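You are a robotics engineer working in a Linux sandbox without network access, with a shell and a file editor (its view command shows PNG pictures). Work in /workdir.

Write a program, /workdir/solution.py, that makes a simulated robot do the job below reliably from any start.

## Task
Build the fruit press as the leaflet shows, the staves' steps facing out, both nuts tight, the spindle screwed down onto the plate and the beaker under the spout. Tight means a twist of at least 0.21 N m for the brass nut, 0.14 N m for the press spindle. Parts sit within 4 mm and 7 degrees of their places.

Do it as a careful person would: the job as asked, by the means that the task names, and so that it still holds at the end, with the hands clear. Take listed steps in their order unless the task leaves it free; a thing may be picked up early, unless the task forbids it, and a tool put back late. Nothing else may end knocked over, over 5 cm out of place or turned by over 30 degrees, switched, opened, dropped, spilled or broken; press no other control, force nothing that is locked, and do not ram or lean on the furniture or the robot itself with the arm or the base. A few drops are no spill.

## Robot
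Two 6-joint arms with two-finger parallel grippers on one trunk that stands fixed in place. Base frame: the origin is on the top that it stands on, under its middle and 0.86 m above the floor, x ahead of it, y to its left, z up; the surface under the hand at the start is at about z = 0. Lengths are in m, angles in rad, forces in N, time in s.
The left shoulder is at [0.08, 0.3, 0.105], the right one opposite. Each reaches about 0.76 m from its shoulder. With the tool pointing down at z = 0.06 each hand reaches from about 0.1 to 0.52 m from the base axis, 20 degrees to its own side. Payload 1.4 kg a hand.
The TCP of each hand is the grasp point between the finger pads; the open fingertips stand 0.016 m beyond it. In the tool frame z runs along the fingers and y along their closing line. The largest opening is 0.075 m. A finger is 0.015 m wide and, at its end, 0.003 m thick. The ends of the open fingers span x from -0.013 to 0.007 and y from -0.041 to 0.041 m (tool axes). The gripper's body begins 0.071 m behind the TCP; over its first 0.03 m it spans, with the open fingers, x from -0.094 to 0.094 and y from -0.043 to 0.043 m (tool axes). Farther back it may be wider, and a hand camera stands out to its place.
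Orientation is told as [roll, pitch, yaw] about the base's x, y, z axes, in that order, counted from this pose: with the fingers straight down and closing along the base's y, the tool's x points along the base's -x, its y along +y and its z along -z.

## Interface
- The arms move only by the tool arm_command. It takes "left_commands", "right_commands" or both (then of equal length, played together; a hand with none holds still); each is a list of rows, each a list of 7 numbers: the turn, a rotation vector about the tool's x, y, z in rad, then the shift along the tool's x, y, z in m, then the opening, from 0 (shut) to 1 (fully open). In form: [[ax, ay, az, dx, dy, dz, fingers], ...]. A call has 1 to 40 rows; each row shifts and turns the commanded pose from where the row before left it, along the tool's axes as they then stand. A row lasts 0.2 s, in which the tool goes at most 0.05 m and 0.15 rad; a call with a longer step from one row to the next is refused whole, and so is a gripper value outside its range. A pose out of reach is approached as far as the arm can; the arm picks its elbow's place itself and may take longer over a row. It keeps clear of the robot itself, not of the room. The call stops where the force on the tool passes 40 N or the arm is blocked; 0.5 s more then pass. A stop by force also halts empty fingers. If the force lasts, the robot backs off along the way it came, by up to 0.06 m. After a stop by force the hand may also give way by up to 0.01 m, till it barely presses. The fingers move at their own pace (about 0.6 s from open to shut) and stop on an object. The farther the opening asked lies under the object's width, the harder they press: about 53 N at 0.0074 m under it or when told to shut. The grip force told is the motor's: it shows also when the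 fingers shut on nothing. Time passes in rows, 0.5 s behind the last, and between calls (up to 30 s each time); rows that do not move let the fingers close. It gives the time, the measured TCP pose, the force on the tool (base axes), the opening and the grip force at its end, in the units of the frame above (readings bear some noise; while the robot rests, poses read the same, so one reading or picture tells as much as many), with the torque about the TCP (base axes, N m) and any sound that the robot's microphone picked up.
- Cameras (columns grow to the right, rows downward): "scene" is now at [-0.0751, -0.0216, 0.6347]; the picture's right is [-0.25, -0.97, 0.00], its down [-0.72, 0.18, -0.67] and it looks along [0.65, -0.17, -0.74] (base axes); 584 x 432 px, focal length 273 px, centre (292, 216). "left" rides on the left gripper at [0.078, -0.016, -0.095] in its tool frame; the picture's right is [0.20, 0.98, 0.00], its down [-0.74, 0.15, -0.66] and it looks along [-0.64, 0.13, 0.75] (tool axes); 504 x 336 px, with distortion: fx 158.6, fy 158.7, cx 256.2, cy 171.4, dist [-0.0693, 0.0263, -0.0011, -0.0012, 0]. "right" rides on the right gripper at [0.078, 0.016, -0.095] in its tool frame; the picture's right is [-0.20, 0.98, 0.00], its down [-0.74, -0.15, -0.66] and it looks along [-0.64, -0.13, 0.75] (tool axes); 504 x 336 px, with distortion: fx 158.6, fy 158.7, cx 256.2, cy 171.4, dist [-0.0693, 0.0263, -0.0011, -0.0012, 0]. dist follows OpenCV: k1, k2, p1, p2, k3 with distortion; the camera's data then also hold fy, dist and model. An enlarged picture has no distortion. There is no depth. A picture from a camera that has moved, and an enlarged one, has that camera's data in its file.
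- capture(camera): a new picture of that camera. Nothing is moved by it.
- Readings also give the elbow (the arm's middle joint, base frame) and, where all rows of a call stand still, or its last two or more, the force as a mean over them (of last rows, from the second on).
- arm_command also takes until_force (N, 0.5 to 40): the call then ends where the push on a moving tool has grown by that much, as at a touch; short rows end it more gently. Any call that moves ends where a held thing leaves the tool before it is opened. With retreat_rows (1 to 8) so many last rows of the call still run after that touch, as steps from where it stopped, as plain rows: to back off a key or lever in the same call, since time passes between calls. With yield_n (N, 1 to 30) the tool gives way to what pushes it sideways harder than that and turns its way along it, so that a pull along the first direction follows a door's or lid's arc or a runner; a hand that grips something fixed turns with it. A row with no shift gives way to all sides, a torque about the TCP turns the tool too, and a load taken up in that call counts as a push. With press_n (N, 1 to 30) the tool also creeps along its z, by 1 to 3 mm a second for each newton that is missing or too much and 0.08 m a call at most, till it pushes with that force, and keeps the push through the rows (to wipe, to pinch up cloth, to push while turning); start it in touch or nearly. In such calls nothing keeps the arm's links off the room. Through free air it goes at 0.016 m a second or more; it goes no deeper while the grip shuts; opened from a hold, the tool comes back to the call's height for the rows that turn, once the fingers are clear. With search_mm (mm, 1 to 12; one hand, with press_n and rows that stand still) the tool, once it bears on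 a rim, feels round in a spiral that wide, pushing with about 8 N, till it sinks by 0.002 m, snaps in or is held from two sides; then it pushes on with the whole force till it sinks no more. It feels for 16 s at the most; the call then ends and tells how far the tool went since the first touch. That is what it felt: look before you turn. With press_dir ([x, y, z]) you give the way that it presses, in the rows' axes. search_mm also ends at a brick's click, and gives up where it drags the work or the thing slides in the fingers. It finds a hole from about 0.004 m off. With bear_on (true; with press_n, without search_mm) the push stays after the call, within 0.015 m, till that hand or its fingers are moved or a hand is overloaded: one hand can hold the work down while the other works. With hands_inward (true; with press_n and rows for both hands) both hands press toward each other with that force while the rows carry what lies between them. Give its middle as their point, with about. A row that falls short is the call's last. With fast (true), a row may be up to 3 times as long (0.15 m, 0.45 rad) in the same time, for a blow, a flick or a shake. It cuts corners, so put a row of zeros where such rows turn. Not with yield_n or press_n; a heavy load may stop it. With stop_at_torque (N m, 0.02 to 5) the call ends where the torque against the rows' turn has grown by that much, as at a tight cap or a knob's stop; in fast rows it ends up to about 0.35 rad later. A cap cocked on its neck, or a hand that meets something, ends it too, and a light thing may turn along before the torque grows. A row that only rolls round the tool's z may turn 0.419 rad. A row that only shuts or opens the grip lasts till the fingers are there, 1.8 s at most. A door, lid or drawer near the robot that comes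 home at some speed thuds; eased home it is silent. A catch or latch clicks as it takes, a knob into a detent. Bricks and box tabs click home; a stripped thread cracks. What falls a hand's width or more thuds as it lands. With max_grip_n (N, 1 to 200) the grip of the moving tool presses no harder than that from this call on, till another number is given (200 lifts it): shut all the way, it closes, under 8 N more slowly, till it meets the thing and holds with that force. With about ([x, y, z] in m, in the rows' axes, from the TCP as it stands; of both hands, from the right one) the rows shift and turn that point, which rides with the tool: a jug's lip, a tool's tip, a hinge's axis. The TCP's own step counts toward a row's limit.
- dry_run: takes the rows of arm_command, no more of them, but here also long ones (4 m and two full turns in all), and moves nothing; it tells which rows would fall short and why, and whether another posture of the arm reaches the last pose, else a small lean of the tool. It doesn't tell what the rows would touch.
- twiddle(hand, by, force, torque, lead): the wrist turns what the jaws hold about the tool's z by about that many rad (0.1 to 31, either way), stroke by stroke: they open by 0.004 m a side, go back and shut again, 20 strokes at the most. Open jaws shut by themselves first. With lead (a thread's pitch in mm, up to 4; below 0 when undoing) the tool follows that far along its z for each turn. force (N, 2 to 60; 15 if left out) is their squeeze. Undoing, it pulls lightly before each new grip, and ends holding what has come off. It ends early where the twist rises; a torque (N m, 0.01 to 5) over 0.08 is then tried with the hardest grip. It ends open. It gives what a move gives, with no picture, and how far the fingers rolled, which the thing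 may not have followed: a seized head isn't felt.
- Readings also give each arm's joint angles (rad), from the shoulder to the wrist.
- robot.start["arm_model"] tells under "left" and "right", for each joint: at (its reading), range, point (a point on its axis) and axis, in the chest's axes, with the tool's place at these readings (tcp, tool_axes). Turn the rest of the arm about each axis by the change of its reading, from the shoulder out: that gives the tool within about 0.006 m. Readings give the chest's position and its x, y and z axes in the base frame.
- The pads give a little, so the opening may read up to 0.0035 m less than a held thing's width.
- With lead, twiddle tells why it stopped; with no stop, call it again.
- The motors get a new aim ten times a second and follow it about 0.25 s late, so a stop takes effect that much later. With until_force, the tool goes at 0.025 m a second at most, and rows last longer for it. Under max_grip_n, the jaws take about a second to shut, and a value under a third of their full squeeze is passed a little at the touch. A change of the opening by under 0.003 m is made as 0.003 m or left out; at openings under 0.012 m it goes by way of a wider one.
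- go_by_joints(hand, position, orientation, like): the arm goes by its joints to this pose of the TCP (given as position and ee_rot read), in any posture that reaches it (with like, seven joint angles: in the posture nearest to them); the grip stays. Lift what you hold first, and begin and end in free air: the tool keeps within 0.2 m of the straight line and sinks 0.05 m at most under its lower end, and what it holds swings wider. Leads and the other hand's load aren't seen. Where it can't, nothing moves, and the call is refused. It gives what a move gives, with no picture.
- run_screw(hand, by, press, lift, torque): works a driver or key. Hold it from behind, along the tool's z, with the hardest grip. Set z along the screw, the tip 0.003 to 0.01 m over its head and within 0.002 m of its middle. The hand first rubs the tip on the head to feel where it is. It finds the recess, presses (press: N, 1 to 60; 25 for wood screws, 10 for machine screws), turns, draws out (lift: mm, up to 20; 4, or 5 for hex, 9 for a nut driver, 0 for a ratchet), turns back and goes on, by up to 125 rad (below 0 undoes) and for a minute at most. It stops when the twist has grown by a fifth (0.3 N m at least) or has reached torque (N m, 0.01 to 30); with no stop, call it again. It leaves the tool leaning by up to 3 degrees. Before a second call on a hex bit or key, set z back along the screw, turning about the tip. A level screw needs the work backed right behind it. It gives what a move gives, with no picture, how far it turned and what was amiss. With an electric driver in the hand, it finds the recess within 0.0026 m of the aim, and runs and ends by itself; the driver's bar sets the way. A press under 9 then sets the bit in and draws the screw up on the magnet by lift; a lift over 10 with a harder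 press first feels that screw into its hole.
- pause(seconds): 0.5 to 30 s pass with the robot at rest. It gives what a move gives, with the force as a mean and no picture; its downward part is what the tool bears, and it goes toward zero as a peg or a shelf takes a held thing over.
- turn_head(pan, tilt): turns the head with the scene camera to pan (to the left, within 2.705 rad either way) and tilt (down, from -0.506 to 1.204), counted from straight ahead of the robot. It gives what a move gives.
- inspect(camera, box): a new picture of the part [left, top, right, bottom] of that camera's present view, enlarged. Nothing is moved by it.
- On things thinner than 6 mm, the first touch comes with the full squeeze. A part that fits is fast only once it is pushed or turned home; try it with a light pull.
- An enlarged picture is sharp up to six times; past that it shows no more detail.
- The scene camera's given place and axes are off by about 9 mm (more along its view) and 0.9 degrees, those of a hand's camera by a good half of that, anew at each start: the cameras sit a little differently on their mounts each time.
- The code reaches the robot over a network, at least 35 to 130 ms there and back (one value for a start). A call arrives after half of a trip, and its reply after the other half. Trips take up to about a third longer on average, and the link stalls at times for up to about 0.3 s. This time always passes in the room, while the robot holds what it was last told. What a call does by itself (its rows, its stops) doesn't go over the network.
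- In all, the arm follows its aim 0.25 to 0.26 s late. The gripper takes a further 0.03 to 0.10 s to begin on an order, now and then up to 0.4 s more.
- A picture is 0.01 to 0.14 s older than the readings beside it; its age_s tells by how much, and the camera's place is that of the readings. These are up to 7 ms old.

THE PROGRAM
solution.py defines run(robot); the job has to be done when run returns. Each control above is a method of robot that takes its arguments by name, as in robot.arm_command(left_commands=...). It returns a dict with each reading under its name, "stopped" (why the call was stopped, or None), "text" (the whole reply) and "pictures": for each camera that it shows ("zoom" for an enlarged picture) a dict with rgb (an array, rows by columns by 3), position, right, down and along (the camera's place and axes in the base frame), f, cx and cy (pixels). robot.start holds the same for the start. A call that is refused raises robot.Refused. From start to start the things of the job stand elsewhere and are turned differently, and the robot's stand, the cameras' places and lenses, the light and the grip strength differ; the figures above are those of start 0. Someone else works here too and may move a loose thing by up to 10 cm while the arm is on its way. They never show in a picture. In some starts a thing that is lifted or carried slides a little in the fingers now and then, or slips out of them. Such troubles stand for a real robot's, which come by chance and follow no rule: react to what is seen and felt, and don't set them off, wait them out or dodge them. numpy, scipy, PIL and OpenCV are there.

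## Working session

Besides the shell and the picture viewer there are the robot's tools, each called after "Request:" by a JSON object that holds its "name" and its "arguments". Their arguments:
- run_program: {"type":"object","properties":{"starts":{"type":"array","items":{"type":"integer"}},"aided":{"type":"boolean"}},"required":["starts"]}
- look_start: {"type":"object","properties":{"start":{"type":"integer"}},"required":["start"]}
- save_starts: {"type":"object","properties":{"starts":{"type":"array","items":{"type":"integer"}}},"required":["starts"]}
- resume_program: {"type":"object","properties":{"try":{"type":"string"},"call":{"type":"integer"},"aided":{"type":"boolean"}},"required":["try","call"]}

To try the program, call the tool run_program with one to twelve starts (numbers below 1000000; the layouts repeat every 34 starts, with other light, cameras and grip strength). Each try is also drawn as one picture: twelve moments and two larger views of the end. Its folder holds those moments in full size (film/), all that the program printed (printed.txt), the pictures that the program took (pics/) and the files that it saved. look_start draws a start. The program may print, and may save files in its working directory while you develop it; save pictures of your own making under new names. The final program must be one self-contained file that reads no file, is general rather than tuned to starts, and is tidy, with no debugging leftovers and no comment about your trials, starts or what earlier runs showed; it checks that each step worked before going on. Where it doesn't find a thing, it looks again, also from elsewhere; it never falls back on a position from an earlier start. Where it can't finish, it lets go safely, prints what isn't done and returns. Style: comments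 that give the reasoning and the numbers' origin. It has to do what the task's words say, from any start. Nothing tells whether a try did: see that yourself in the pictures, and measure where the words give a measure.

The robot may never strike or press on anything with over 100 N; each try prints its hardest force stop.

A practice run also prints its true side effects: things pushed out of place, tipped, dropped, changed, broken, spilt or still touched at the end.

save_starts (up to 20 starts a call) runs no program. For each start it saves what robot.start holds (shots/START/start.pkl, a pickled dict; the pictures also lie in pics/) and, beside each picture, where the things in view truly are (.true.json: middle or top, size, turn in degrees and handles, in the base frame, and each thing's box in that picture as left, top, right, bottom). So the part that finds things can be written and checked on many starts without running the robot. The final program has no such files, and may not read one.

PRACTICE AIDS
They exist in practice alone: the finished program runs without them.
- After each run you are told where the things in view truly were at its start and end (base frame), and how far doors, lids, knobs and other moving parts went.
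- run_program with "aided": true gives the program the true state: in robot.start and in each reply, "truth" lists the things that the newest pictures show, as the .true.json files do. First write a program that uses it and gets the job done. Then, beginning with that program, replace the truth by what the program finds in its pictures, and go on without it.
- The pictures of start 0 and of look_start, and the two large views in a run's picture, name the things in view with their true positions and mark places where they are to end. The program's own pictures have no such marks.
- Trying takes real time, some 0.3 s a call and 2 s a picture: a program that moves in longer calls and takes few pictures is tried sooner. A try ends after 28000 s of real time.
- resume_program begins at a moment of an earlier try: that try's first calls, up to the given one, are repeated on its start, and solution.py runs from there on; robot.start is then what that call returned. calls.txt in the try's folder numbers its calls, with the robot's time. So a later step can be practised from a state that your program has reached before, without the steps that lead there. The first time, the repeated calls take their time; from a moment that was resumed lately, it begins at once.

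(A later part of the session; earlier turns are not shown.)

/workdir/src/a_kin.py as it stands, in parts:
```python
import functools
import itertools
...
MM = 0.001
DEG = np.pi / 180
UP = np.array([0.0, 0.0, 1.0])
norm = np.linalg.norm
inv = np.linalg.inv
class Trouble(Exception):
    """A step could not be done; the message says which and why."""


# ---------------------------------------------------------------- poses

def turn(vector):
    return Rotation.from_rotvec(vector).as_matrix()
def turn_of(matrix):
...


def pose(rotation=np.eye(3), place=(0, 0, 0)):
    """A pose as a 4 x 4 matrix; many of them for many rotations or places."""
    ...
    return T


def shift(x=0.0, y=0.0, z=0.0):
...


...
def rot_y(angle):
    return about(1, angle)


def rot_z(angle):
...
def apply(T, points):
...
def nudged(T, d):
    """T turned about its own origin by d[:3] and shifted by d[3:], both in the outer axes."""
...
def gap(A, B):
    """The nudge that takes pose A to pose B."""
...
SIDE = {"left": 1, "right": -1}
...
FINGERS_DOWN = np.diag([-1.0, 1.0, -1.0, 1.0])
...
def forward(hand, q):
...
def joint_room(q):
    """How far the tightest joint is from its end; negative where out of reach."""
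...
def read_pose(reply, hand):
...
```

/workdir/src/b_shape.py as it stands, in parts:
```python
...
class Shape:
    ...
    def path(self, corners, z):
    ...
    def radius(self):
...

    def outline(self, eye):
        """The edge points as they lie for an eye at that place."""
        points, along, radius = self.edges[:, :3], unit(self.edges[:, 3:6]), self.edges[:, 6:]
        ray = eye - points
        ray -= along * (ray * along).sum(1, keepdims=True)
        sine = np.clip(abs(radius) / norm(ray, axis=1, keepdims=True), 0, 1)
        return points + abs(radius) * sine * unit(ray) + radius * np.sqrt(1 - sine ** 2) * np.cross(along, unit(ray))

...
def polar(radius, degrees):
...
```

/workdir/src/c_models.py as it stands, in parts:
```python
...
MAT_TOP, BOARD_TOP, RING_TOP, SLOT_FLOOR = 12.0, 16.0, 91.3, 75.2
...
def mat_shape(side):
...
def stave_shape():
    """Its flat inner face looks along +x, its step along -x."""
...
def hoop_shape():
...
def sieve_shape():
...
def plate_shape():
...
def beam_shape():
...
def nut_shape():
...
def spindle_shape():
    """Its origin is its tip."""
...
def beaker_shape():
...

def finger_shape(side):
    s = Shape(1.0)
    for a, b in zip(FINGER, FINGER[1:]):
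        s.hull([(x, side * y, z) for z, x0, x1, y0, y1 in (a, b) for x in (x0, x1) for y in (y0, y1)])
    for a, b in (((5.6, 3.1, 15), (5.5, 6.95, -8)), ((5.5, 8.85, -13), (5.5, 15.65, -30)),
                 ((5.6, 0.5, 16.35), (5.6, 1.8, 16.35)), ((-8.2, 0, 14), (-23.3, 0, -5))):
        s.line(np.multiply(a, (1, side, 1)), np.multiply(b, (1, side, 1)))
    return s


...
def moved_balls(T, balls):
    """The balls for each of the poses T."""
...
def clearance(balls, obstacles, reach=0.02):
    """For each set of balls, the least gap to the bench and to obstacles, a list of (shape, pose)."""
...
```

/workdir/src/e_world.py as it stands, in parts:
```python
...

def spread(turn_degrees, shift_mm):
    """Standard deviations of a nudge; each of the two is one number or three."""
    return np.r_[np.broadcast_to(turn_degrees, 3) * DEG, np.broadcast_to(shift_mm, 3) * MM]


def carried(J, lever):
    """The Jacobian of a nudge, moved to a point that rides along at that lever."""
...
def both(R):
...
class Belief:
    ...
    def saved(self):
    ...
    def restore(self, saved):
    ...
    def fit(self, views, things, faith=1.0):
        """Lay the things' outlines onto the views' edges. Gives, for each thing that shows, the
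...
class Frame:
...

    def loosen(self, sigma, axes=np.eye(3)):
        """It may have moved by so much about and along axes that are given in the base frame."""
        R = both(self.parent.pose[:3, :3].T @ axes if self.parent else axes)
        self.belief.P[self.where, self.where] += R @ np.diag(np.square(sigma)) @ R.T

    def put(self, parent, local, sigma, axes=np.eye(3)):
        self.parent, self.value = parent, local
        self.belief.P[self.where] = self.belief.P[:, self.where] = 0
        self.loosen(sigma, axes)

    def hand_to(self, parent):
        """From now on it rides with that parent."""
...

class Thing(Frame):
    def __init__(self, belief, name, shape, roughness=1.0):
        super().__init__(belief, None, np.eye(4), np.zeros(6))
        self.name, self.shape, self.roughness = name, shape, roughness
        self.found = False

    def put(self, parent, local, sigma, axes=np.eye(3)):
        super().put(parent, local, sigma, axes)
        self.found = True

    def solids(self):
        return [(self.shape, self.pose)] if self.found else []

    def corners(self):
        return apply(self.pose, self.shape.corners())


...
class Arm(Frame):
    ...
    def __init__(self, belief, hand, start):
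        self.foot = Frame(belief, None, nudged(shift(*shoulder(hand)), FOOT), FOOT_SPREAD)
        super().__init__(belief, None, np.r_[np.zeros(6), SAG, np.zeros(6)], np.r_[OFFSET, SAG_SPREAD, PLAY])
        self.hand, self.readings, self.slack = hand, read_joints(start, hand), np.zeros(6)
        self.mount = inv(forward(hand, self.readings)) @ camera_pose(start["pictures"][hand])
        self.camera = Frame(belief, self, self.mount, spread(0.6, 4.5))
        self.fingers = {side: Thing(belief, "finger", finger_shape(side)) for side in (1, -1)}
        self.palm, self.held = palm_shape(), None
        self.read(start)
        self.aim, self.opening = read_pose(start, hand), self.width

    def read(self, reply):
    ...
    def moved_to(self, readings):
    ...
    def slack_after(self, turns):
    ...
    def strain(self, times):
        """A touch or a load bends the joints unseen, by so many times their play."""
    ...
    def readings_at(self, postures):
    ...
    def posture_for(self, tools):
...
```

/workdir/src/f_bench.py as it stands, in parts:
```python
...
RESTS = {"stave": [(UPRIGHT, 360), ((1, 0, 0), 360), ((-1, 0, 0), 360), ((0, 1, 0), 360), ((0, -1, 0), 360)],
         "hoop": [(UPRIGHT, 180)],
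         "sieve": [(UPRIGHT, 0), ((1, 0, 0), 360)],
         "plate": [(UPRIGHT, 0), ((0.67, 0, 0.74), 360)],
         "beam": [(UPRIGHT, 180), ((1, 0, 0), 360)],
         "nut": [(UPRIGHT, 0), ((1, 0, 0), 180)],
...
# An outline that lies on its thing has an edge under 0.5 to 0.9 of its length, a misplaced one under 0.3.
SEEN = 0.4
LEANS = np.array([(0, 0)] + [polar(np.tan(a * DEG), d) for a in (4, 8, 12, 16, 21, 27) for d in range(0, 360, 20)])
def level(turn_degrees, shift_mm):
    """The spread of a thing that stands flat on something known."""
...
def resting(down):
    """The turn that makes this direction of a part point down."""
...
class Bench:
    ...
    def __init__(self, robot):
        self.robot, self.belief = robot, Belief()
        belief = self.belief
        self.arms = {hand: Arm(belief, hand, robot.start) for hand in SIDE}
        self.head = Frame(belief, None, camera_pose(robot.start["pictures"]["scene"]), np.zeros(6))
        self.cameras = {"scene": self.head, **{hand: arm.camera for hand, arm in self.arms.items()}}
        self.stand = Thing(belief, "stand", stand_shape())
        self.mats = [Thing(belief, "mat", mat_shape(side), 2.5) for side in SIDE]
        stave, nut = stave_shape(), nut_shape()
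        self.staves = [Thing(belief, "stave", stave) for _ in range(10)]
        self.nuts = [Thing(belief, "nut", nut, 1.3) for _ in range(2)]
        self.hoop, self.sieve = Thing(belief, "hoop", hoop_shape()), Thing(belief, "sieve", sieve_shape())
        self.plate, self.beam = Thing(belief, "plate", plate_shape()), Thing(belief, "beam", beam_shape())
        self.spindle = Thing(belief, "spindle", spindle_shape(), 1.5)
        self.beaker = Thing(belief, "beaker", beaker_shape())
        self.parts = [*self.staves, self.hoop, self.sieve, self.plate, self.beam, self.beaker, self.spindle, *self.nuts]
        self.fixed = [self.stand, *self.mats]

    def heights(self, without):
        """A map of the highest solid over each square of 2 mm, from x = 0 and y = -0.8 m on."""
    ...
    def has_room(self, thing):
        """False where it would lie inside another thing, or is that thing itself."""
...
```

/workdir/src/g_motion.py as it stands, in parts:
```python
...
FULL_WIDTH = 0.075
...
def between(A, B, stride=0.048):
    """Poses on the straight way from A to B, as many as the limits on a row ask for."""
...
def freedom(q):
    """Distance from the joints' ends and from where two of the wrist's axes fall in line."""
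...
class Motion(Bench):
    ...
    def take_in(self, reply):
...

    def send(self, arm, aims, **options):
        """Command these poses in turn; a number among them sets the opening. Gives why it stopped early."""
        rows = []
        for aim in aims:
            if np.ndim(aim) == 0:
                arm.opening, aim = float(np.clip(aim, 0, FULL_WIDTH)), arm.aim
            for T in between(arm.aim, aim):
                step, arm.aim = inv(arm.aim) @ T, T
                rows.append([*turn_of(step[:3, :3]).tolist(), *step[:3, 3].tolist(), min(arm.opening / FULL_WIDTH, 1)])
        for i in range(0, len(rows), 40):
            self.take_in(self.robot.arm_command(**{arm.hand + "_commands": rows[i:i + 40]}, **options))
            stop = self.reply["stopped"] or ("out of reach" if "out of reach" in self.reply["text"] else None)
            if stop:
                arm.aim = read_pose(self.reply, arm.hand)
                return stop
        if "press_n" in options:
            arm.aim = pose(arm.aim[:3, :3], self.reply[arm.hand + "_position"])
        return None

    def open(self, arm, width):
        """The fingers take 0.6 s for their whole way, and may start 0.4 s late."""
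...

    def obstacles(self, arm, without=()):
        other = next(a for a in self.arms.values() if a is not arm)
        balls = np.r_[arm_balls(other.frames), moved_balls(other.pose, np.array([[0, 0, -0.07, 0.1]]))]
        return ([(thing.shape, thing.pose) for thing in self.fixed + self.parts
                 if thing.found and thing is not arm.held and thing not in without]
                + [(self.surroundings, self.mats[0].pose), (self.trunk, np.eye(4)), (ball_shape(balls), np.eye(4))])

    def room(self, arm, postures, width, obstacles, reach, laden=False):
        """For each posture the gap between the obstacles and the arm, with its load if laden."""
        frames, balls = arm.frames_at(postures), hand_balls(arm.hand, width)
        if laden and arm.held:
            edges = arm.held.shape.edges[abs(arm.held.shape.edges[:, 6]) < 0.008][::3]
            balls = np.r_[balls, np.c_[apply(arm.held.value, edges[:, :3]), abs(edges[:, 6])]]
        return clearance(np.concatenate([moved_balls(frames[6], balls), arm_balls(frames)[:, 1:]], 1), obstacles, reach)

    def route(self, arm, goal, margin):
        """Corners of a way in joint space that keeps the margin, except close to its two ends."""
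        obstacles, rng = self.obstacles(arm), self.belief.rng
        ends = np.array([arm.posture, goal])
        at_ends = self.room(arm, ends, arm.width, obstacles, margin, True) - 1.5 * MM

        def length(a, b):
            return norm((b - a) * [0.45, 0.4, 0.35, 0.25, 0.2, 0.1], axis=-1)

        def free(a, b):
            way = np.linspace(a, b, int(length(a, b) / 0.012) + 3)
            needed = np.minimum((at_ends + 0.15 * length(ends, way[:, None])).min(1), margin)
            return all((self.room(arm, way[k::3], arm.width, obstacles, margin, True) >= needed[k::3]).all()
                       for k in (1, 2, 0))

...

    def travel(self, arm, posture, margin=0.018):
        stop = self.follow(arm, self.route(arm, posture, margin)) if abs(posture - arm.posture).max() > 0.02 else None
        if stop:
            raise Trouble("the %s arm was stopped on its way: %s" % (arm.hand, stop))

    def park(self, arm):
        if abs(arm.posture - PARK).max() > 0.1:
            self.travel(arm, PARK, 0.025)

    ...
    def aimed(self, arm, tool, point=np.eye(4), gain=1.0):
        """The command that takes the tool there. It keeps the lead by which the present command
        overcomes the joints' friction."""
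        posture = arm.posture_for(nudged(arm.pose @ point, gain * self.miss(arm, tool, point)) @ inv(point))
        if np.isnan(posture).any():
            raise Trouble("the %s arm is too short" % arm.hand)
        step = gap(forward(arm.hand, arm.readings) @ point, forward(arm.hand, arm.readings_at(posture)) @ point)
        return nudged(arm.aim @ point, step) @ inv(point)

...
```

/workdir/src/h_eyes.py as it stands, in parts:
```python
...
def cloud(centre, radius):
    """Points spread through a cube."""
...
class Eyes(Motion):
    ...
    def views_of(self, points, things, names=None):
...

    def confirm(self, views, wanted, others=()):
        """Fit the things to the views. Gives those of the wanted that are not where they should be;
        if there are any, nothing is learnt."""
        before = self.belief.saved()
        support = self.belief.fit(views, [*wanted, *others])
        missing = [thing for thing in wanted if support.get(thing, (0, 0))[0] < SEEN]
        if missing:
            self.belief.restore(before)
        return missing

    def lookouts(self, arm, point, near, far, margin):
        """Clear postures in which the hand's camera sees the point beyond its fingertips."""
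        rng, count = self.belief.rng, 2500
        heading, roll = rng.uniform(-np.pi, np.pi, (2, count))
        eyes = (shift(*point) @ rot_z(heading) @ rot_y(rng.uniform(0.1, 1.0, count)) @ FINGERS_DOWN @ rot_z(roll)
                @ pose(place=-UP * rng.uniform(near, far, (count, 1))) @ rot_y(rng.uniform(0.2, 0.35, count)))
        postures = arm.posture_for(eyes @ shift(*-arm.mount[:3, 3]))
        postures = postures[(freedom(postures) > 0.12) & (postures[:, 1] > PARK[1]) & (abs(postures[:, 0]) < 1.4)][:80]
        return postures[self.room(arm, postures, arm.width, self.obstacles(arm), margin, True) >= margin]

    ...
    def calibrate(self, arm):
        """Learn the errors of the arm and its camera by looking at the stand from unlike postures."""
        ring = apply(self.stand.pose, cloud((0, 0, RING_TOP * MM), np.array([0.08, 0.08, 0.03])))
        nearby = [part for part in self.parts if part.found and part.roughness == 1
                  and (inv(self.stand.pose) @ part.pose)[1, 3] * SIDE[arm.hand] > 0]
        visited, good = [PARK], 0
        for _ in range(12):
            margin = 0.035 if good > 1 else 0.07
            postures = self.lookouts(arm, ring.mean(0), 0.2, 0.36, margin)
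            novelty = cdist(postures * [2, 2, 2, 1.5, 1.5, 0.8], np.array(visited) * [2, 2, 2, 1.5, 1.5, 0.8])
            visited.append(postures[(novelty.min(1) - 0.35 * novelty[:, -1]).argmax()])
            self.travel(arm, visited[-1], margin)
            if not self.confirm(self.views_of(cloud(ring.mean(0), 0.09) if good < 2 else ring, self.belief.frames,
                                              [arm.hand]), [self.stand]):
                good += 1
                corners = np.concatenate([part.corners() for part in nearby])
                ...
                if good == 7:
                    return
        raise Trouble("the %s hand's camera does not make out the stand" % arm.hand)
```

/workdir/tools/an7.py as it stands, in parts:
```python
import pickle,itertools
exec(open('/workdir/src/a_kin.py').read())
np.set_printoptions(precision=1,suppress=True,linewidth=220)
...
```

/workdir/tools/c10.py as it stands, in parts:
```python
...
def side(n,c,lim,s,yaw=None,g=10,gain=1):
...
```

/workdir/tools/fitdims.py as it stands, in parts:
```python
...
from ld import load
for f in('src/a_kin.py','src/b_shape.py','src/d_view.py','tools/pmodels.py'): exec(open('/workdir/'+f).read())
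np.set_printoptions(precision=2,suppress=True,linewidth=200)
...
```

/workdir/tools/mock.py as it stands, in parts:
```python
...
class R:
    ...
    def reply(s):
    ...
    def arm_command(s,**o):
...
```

```bash
cd /workdir && python - <<'E'
import re
def sub(f,a,b,n=1):
    s=open(f).read(); assert a in s,(f,a); open(f,'w').write(s.replace(a,b,n))
open('tools/ed.py','w').write('''def sub(f,a,b,n=1):
    f='/workdir/'+f;s=open(f).read(); assert a in s,(f,a); open(f,'w').write(s.replace(a,b,n))
def cut(f,a,b,new=''):
    """replace from a up to (not including) b"""
    f='/workdir/'+f;s=open(f).read(); i=s.index(a); j=s.index(b,i) if b else len(s); open(f,'w').write(s[:i]+new+s[j:])
''')
exec(open('tools/ed.py').read())
sub('src/a_kin.py','import functools','import collections\nimport functools')
sub('src/b_shape.py','''    def outline(self, eye):''','''    def skin(self):
        """Balls (x, y, z, radius) that stand for its surface while it is carried."""
        thin = self.edges[abs(self.edges[:, 6]) < 8 * MM][::3]
        corners = np.concatenate([solid.corners for solid in self.solids])
        return np.r_[np.c_[thin[:, :3], abs(thin[:, 6])], np.pad(corners, ((0, 0), (0, 1)))]

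    def outline(self, eye):''')
cut('src/e_world.py','    def loosen(','    def put(','''    def loosen(self, sigma, axes=np.eye(3), pivot=None):
        """It may have moved by so much about and along axes through a pivot, all in the base frame."""
        R = both(axes) if pivot is None else carried(both(axes), self.pose[:3, 3] - pivot)
        R = both(self.parent.pose[:3, :3].T) @ R if self.parent else R
        self.belief.P[self.where, self.where] += R @ np.diag(np.square(sigma)) @ R.T

''')
cut('src/e_world.py','class Thing(','    def put(','''class Thing(Frame):
    """A thing that looks the same in so many turns about its upright; roughness is that of its model."""

    def __init__(self, belief, name, shape, turns=1, roughness=1.0):
        super().__init__(belief, None, np.eye(4), np.zeros(6))
        self.name, self.shape, self.roughness = name, shape, roughness
        self.round, self.alike = turns == ROUND, rot_z(np.arange(turns) * 2 * np.pi / turns)
        self.found = False
        self.down = -UP

    def move(self, step):
        spin = self.value[:3, 2] * (self.value[:3, 2] @ step[:3]) * self.round
        super().move(step - np.r_[spin, 0, 0, 0])

''')
sub('src/e_world.py','def spread(turn','ROUND = 24  # a round thing is planned for in steps of 15 degrees\n\n\ndef spread(turn')
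sub('src/e_world.py','self.aim, self.opening = read_pose(start, hand), self.width','self.aim, self.opening, self.adrift = read_pose(start, hand), self.width, False')
cut('src/f_bench.py','        self.mats = [','        self.parts = ','''        self.mats = [Thing(belief, "mat", mat_shape(side), 1, 2.5) for side in SIDE]
        stave, nut = stave_shape(), nut_shape()
        self.staves = [Thing(belief, "stave", stave) for _ in range(10)]
        self.hoop = Thing(belief, "hoop", hoop_shape(), 2)
        self.sieve = Thing(belief, "sieve", sieve_shape(), ROUND)
        self.plate = Thing(belief, "plate", plate_shape(), ROUND)
        self.beam = Thing(belief, "beam", beam_shape(), 2)
        self.nuts = [Thing(belief, "nut", nut, ROUND, 1.3) for _ in range(2)]
        self.spindle = Thing(belief, "spindle", spindle_shape(), 6, 1.5)
        self.beaker = Thing(belief, "beaker", beaker_shape(), ROUND)
''')
sub('src/f_bench.py','SEEN = 0.4','SEEN, WELL_SEEN = 0.35, 0.58')
cut('src/g_motion.py','    def send(','    def obstacles(','''    def other(self, arm):
        return next(a for a in self.arms.values() if a is not arm)

    def send(self, arm, aims, **options):
        """Command these poses in turn; a number among them sets the opening."""
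        rows = []
        for aim in aims:
            if np.ndim(aim) == 0:
                arm.opening, aim = float(np.clip(aim, 0, FULL_WIDTH)), arm.aim
            for T in between(arm.aim, aim):
                step, arm.aim = inv(arm.aim) @ T, T
                rows.append([*turn_of(step[:3, :3]).round(9).tolist(), *step[:3, 3].round(9).tolist(),
                             min(arm.opening / FULL_WIDTH, 1)])
        for i in range(0, len(rows), 40):
            self.take_in(self.robot.arm_command(**{arm.hand + "_commands": rows[i:i + 40]}, **options))
            stop = self.reply["stopped"] or ("out of reach" if "out of reach" in self.reply["text"] else None)
            if stop:
                arm.aim, arm.adrift = read_pose(self.reply, arm.hand), True
                raise Stopped("the %s arm was stopped: %s" % (arm.hand, stop))

    def anchor(self, arm):
        """Rows are relative, and after a stop the command is only roughly known: set it outright."""
        T = read_pose(self.reply, arm.hand)
        self.take_in(self.robot.go_by_joints(hand=arm.hand, position=list(self.reply[arm.hand + "_position"]),
                                             orientation=list(self.reply[arm.hand + "_ee_rot"]),
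                                             like=list(self.reply[arm.hand + "_joint angles"])))
        arm.aim, arm.adrift = T, False

    def follow(self, arm, corners):
        """Go straight in joint space from corner to corner, easing in and out of each."""
        aims = []
        for a, b in zip(corners, corners[1:]):
            T = forward(arm.hand, np.linspace(a, b, 21))
            rows = [max(norm(d[:3]) / 0.135, norm(d[3:]) / 0.04, abs(b - a).max() / 20 / 0.18)
                    for d in map(gap, T, T[1:])]
            rows = np.r_[0, np.cumsum(rows)]
            pace = np.cumsum([0.4] + [1] * int(rows[-1] + 0.3) + [0.5, 0.15])
            share = np.interp(pace / pace[-1] * rows[-1], rows, np.linspace(0, 1, 21))
            aims += list(forward(arm.hand, arm.readings_at(a + share[:, None] * (b - a))))
            arm.moved_to(arm.readings_at(a))
        self.send(arm, aims)

''')
sub('src/g_motion.py','''        other = next(a for a in self.arms.values() if a is not arm)
        balls''','''        other = self.other(arm)
        balls''')
cut('src/g_motion.py','            edges = arm.held','        return clearance(','''            balls = np.r_[balls, moved_balls(arm.held.value, arm.held.shape.skin())]
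''')
sub('src/g_motion.py','''        ends = np.array([arm.posture, goal])
        at_ends = self.room(arm, ends, arm.width,''','''        ends, width = np.array([arm.posture, goal]), max(arm.width, arm.opening)
        at_ends = self.room(arm, ends, width,''')
sub('src/g_motion.py','way[k::3], arm.width,','way[k::3], width,')
cut('src/g_motion.py','    def travel(','    def park(','''    def rise(self, arm):
        """Go straight up until hand and load are clear, or as far toward that as the arm can."""
        tools = pose(place=UP * np.arange(0, 0.1, 0.01)[:, None]) @ arm.pose
        postures = arm.posture_for(tools)
        postures = postures[np.minimum.accumulate(joint_room(arm.readings_at(postures))) > 0.01]
        if len(postures) > 1:
            best = self.room(arm, postures, arm.width, self.obstacles(arm), 7 * MM, True).argmax()
            if best:
                self.slide(arm, tools[best])

    def travel(self, arm, posture, margin=0.018):
        if np.isnan(posture).any():
            raise Trouble("the %s arm is too short" % arm.hand)
        self.rise(arm)
        if arm.adrift:
            self.anchor(arm)
        if abs(posture - arm.posture).max() > 0.02:
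            self.follow(arm, self.route(arm, posture, margin))

''')
cut('src/g_motion.py','        step = gap(forward(arm.hand, arm.readings)',None,'''        readings = arm.readings_at(posture)
        # A joint that turns back first has to cross its backlash.
        readings -= arm.slack_after(3 * (readings - arm.readings)) - arm.slack
        step = gap(forward(arm.hand, arm.readings) @ point, forward(arm.hand, readings) @ point)
        return nudged(arm.aim @ point, step) @ inv(point)

    def slide(self, arm, tool, point=np.eye(4), stride=0.015, gain=1.0):
        """Go straight to a nearby pose of the tool."""
        self.send(arm, between(arm.aim, self.aimed(arm, tool, point, gain), stride))

    def settle(self, arm, tool, point, tolerance):
        """Correct until the point is within tolerance of its goal, sideways. The joints stick and
        then jump, so each round makes up only a part of the miss."""
        for _ in range(7):
            miss = self.miss(arm, tool, point)
            if norm(miss[3:5]) < tolerance and abs(miss[5]) < 1.5 * MM and norm(miss[:3]) < 1.3 * DEG:
                return
            self.slide(arm, tool, point, gain=np.array([0.5, 0.5, 0.5, 0.8, 0.8, 0.6]))

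    def sink(self, arm, depth, stride, swing=0.0):
        """Command the tool down, then circling up to swing wide; gives by how much it stayed behind.
        The joints give way with about 0.35 N a mm, which keeps the push light."""
        goal = shift(z=-depth) @ arm.pose
        aim = self.aimed(arm, goal)
        circling = [shift(*polar(swing * k / 18, 60 * k)) @ aim for k in (*range(7, 19), 0)]
        self.send(arm, between(arm.aim, aim, stride) + (circling if swing else []))
        behind = (arm.pose - goal)[2, 3]
        if behind > 4 * MM:
            self.send(arm, [shift(z=behind - MM) @ aim])
        return behind


''')
sub('src/a_kin.py','''which and why."""
''','''which and why."""


class Stopped(Trouble):
    """The robot ended a move early."""
''')
cut('src/h_eyes.py','    def confirm(','    def lookouts(','''    def unsettle(self, thing, times):
        """Allow for a thing's having been pushed a little, or having slid between the fingers."""
        if isinstance(thing.parent, Arm):
            pinch = thing.parent.pose @ PINCH
            thing.loosen(times * spread((0.6, 2.5, 0.6), (1.5, 0.3, 1.5)), pinch[:3, :3], pinch[:3, 3])
        else:
            thing.loosen(times * (level(1, 3) if thing in self.fixed else spread((1, 1, 2), (2.5, 2.5, 1))))

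    def trace(self, views, thing):
        """Lay a thing's outline roughly onto the views, farther afield if need be; gives how well it fits."""
        before, best = self.belief.saved(), (-1.0, None)
        for times in (0, 1, 3):
            self.unsettle(thing, times)
            for arm in self.arms.values():
                arm.strain(min(3 * times, 4))
            support = self.belief.fit(views, [thing], 0.05).get(thing, (0, 0))[0] - 0.05 * np.sqrt(times)
            if support > best[0] and (times < 3 or self.has_room(thing)):
                best = support, self.belief.saved()
            self.belief.restore(before)
            if best[0] > WELL_SEEN:
                break
        self.belief.restore(best[1])
        return best[0]

    def confirm(self, views, wanted, others=()):
        """Fit the things to the views. Gives those of the wanted that are not where they should be;
        if there are any, nothing is learnt."""
        before = self.belief.saved()
        missing = [thing for thing in wanted if self.trace(views, thing) < SEEN]
        if missing:
            self.belief.restore(before)
        else:
            self.belief.fit(views, [*wanted, *others])
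        return missing

    def watch(self, wanted, points, names=None):
        """Look closely at the points, to place the wanted things and their neighbours exactly."""
        middle = points.mean(0)
        others = [thing for thing in self.belief.frames if isinstance(thing, Thing) and thing.found
                  and thing not in wanted and thing.roughness < 2
                  and norm(thing.corners().mean(0) - middle) < thing.shape.radius() + 0.05]
        missing = self.confirm(self.views_of(points, wanted, names), wanted, others)
        if missing:
            wider = np.concatenate([points] + [thing.corners() for thing in missing])
            missing = self.confirm(self.views_of(middle + 1.3 * (wider - middle), wanted), wanted, others)
        if missing:
            raise Trouble("the %s is not where it should be" % missing[0].name)

''')
sub('src/c_models.py','''def finger_shape(side):''','''# The place between the pads where things are held, 6 mm from the fingertips.
PINCH = shift(z=10 * MM)


def finger_shape(side):''')
sub('src/c_models.py','''24)])


# The place''','''24)])
# The place''')
cut('src/h_eyes.py','            self.travel(arm, visited[-1], margin)','        raise Trouble("the %s hand','''            arm.opening = (0.02, 0.05)[good % 2]
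            self.travel(arm, visited[-1], margin)
            if not self.confirm(self.views_of(cloud(ring.mean(0), 0.09) if good < 2 else ring, self.belief.frames,
                                              [arm.hand]), [self.stand]):
                good += 1
                if good < 6:
                    things, points = nearby, np.concatenate([part.corners() for part in nearby])
                else:
                    things, points = list(arm.fingers.values()), cloud(arm.pose[:3, 3], 0.03)
                self.confirm(self.views_of(points, things, [arm.hand]), [], things)
                if good == 7:
                    return
''')
open('src/i_plan.py','w').write('''# ---------------------------------------------------------------- choosing how to carry a part

# A grip is the tool's pose in the part's axes, the part's width there and a liking from 0 to 1.
# A place is the list of poses that a part passes on its way in: the first in free air, the last at rest.
Grip = collections.namedtuple("Grip", "tool width liking")
Move = collections.namedtuple("Move", "score arm grip place home")
# The fingers come in by so much wider than the part, and from so high; they leave with less to spare.
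SPARE, HOVER, RELEASE = 15 * MM, 30 * MM, 8 * MM


def grips(point, headings, tilts, best_tilt, width, liking=1.0):
    """Grips at a point (mm). The fingers lean from straight down toward a heading (degrees), and
    close across it. The hand's camera hangs under them, or rides on top where the tilt is negative."""
    return [Grip(shift(*np.multiply(point, MM)) @ rot_z(heading * DEG) @ rot_y(-tilt * DEG) @ FINGERS_DOWN @ inv(PINCH),
                 width * MM, liking / (1 + ((tilt - best_tilt) / 50) ** 2)) for heading in headings for tilt in tilts]


# The wrist cannot point straight down at the press's height, so all grips are tilted.
GRIPS = {
    "stave": (grips((3, 0, 73), (90, -90), [*range(-30, 65, 5), -90, -60, -45, 80, 100, 120], 28, 8.7)
              + grips((2, 0, 72), (0, 180), range(-30, 61, 10), 30, 23.8, 0.5)
              + grips((-3, 0, 50), (0,), range(40, 141, 10), 60, 23.8, 0.3)
              + grips((3, 0, 50), (180,), range(40, 141, 10), 60, 23.8, 0.3)
              + grips((-3, 0, 50), (180,), range(-120, -29, 15), -45, 23.8, 0.3)
              + grips((3, 0, 50), (0,), range(-120, -29, 15), -45, 23.8, 0.3)),
    "hoop": grips((0, 69, 8), (90, -90), range(-40, 56, 5), 25, 7.6),
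    "sieve": grips((0, 39.9, 76), (0, 180), range(10, 81, 10), 35, 3.4),
    "plate": grips((0, 0, 28), (0,), range(10, 81, 5), 30, 22),
    "beam": [grip for y, liking in ((28, 1.0), (50, 0.6), (70, 0.3))
             for grip in grips((0, y, 9), (90, -90), range(-20, 66, 5), 40, 28.4, liking)],
    "nut": grips((0, 0, 11), (0,), range(10, 101, 5), 40, 28.2),
    "spindle": (grips((0, 0, 80), (30,), range(-120, 121, 10), 60, 46) + grips((0, 0, 80), (0,), range(-120, 121, 10), 60, 50, 0.8)),
    "beaker": grips((0, 0, 32), (0,), range(0, 61, 10), 30, 54) + grips((0, 25.4, 35), (0, 180), range(0, 51, 10), 25, 3.2, 0.6),
}


def from_above(T, height=HOVER):
    return np.stack([shift(z=height) @ T, T], -3)


class Planner(Eyes):
    def ease(self, arm, thing, places, table, spare):
        """For each place, each of the thing's alike turns and each grip of the table: from 0, where
        the arm cannot do it, to the grip's liking, where joints and fingers have room to spare."""
        tools = np.moveaxis(places[:, :, None, None] @ thing.alike[:, None] @ np.array([g.tool for g in table]), 1, 3)
        postures = arm.posture_for(tools)
        widths, likings = np.array([grip[1:] for grip in table]).T
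        score, obstacles = np.zeros(tools.shape[:3]), self.obstacles(arm, [thing])[:-1]
        for width in set(widths):
            ok = (freedom(postures).min(-1) > 0) & (widths == width)
            if ok.any():
                free = freedom(arm.readings_at(postures[ok])).min(-1)
                room = np.concatenate([self.room(arm, some, width + spare, obstacles, 4 * MM) for some in np.array_split(
                    postures[ok].reshape(-1, 6), 1 + ok.sum() // 200)]).reshape(len(free), -1).min(-1)
                score[ok] = (1 - np.exp((0.04 - free).clip(None, 0) / 0.12)) * np.sqrt(room.clip(0) / (4 * MM))
        return score * likings

    def holds(self, thing):
        """For each arm the grips by which it has the thing or could take it, liked as they are easy."""
        if isinstance(thing.parent, Arm):
            return {thing.parent: [Grip(inv(thing.value), thing.parent.width, 1.0)]}
        table, holds = GRIPS[thing.name], {}
        for arm in self.arms.values():
            ease = self.ease(arm, thing, from_above(thing.pose)[None], table, SPARE)[0].T
            holds[arm] = [Grip(thing.alike[e.argmax()] @ grip.tool, grip.width, e.max())
                          for grip, e in zip(table, ease) if e.any()]
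        return holds

    def best_move(self, thing, holds, places, worth=None):
        """The easiest move to one of the places; those with a worth are stops on the way."""
        best = Move(0.0, None, None, None, False)
        for arm, table in holds.items():
            if table and len(places):
                score = self.ease(arm, thing, places, table, RELEASE if worth is None else SPARE)
                score *= 1 if worth is None else worth[:, None, None]
                p, a, g = np.unravel_index(score.argmax(), score.shape)
                if score.max() > best.score:
                    best = Move(score.max(), arm, table[g], places[p] @ thing.alike[a], worth is None)
        return best

    def spots(self, thing):
        """Free, flat places where the thing can be set down, upright or the way it last lay."""
        rng, height_at, count = self.belief.rng, self.heights(thing), 2500
        downs = [down for down, _ in RESTS[thing.name]]
        last = max(downs, key=lambda down: (thing.alike[:, :3, :3] @ down @ thing.down).max())
        skin, obstacles = thing.shape.skin()[::4], self.obstacles(self.arms["left"], [thing])[:-1]
        spots = []
        for down in {downs[0], downs[0] if thing.round else last}:
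            lying = resting(down) @ shift(*-thing.shape.middle())
            corners = np.concatenate([apply(lying, solid.corners) for solid in thing.shape.solids])
            footprint = np.mgrid[-1:1:9j, -1:1:9j, 0:1].reshape(3, -1).T * (abs(corners).max(0) + 8 * MM)
            floors = pose(place=rng.uniform((0.14, -0.42, 0), (0.46, 0.42, 0), (count, 3))) @ rot_z(rng.uniform(0, 7, count))
            ground = height_at(footprint @ np.swapaxes(floors[:, :3, :3], 1, 2) + floors[:, None, :3, 3])
            floors[:, 2, 3] = ground[:, 0] - corners[:, 2].min()
            poses = floors[(np.ptp(ground, axis=1) < MM) & (ground[:, 0] < (BOARD_TOP + 1) * MM)][:500] @ lying
            clear = clearance(moved_balls(shift(z=0.02) @ poses, skin), obstacles, 0.012) >= 0.012 if len(poses) else []
            spots += list(poses[clear][:max(240 // len(thing.alike), 25)])
        return from_above(np.reshape(spots, (-1, 4, 4)))

    def onward(self, thing, spots, places):
        """For each spot, how easily the thing then goes on to one of the places."""
        worth = np.zeros(len(spots))
        for arm in self.arms.values() if len(spots) and len(places) else ():
            ease = self.ease(arm, thing, places, GRIPS[thing.name], RELEASE).max((0, 1))
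            table = [GRIPS[thing.name][i]._replace(liking=ease[i]) for i in np.argsort(-ease)[:12] if ease[i] > 0]
            if table:
                worth = np.maximum(worth, self.ease(arm, thing, spots, table, SPARE).max((1, 2)))
        return worth

    def plan(self, things, places):
        """Which of the things to move next, and how: straight to one of the places or, where that is
        awkward, to a spot from which another grip or the other arm does better."""
        holds = {thing: self.holds(thing) for thing in things}
        moves = {thing: self.best_move(thing, holds[thing], places) for thing in things}
        chosen = max(things, key=lambda thing: moves[thing].score)
        if moves[chosen].score > 0.2:
            return chosen, moves[chosen]
        thing = max(things, key=lambda thing: sum(grip.liking for table in holds[thing].values() for grip in table))
        spots = self.spots(thing)
        for _ in range(2):
            worth = self.onward(thing, spots, places)
            relay = self.best_move(thing, holds[thing], spots[worth > 0], worth[worth > 0])
            if moves[chosen].score > 0.3 * relay.score:
                return chosen, moves[chosen]
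            if relay.score > 0:
                return thing, relay
            places = spots[worth > 0.3 * worth.max(initial=0)][:40]
        raise Trouble("no grip takes the %s to its place" % thing.name)


''')
open('src/j_hands.py','w').write('''# ---------------------------------------------------------------- picking and placing

# Going down, the loaded joints keep sliding, so nearly the whole sideways miss can be made up.
STEER = np.array([0.5, 0.5, 0.5, 0.9, 0.9, 1.0])
ABOVE = 18 * MM


class Hands(Planner):
    def pick(self, arm, thing, grip):
        def tool(height):
            return shift(z=height) @ thing.pose @ grip.tool

        self.park(self.other(arm))
        self.rise(arm)
        arm.opening = grip.width + SPARE
        self.travel(arm, arm.posture_for(tool(HOVER)))
        self.unsettle(thing, 0.3)
        self.watch([thing], thing.corners(), ["scene", arm.hand])
        for height in (HOVER, 0.016, 0.007) if norm(self.miss(arm, tool(0))[3:5]) > 5 * MM else (0.016, 0.007):
            self.slide(arm, tool(height), PINCH, gain=STEER)
        self.watch([thing], thing.corners(), [arm.hand])
        self.slide(arm, tool(0.5 * MM), PINCH, gain=STEER)
        self.settle(arm, tool(0), PINCH, 1.2 * MM)
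        self.shut(arm, thing, grip.width)
        thing.down, arm.held = -thing.pose[2, :3], thing
        # The pads centre and square the part; along them it stays where it was.
        slip = gap(PINCH, inv(arm.pose) @ tool(0) @ PINCH) * [0, 1, 0, 1, 0, 1]
        thing.put(arm, nudged(PINCH, slip) @ inv(grip.tool @ PINCH), spread(0.8, 0.4))
        self.slide(arm, shift(z=HOVER) @ arm.pose, stride=0.01)
        self.check_hold(arm)

    def shut(self, arm, thing, width, force=200):
        self.send(arm, [0.0], max_grip_n=force)
        if not -6 * MM < arm.width - width < 3.5 * MM or arm.width < 0.8 * MM:
            raise Trouble("the fingers missed the %s" % thing.name)

    def check_hold(self, arm):
        thing = arm.held
        if arm.width < 0.8 * MM:
            raise Trouble("the %s has slipped out" % thing.name)
        self.unsettle(thing, 1)
        self.watch([thing], thing.corners(), ["scene", arm.hand])

    def let_go(self, arm, parent, spare):
        thing = arm.held
        thing.hand_to(parent)
        arm.held = None
        self.unsettle(thing, 0.7)
        self.send(arm, [arm.width + spare + MM])
        arm.strain(2)
        self.rise(arm)

    def set_down(self, arm, place):
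        thing = arm.held
        self.travel(arm, arm.posture_for(place[0] @ inv(thing.value)))
        self.check_hold(arm)
        for height in (0.016, 0.009, 0.004):
            self.slide(arm, shift(z=height) @ place[-1] @ inv(thing.value), thing.value, gain=STEER)
        self.settle(arm, shift(z=0.004) @ place[-1] @ inv(thing.value), thing.value, 3 * MM)
        behind = 0.0
        for _ in range(6):
            behind += self.sink(arm, 3 * MM, 2 * MM)
            if behind > 3.5 * MM:
                break
        self.let_go(arm, None, SPARE)
        self.watch([thing], thing.corners(), ["scene", arm.hand])

    def watch_joint(self, arm, point, slip):
        """Place the held thing and the stand exactly, around the point where they are to meet."""
        thing = arm.held
        if arm.width < 0.8 * MM:
            raise Trouble("the %s has slipped out" % thing.name)
        self.unsettle(thing, slip)
        self.watch([self.stand, thing], np.r_[thing.corners(), cloud((thing.pose @ point)[:3, 3] - 0.01 * UP, 0.022)])

    def insert(self, arm, path, point, depth, tolerance):
        """Put a point of the held thing that deep into its opening. path(h) is the thing's pose in
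        the stand's axes while the point is h above the opening's mouth."""
        thing = arm.held

        def tool(h):
            return self.stand.pose @ path(h) @ inv(thing.value)

        def height():
            return -self.miss(arm, tool(0), thing.value @ point)[5]

        caught = -min(3 * MM, 0.6 * depth)
        for attempt in range(9):
            if height() > caught:
                # Should the pictures mislead, later attempts try a little to each side.
                aside = shift(*polar(1.2 * MM * (attempt > 1), 137 * attempt))
                for h in (11 * MM, 6.5 * MM):
                    self.slide(arm, aside @ tool(h), thing.value @ point, gain=STEER)
                self.watch_joint(arm, point, 0.2)
                self.slide(arm, aside @ tool(3 * MM), thing.value @ point, gain=STEER)
                self.settle(arm, aside @ tool(2.5 * MM), thing.value @ point, tolerance)
                self.sink(arm, height() + min(depth, 6 * MM), 2 * MM)
            if height() > caught or attempt:
                self.sink(arm, min(depth + height() + MM, 8 * MM), 4 * MM, 6 * MM * (height() > caught))
            for _ in range(6):
                rest = depth + height()
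                if height() > caught or rest < 0.5 * MM or self.sink(arm, min(rest + 3 * MM, 0.016), 4 * MM) > 6 * MM:
                    break
            arm.strain(3)
            self.unsettle(self.stand, 0.15)
            self.watch_joint(arm, point, 0.6)
            if height() < min(caught, 1.8 * MM - depth):
                return
            if height() < caught:
                self.sink(arm, (10 + 3 * attempt) * MM, 4 * MM, 6 * MM)
        raise Trouble("the %s does not go in" % thing.name)


''')
E
```

```text
(no output)
```

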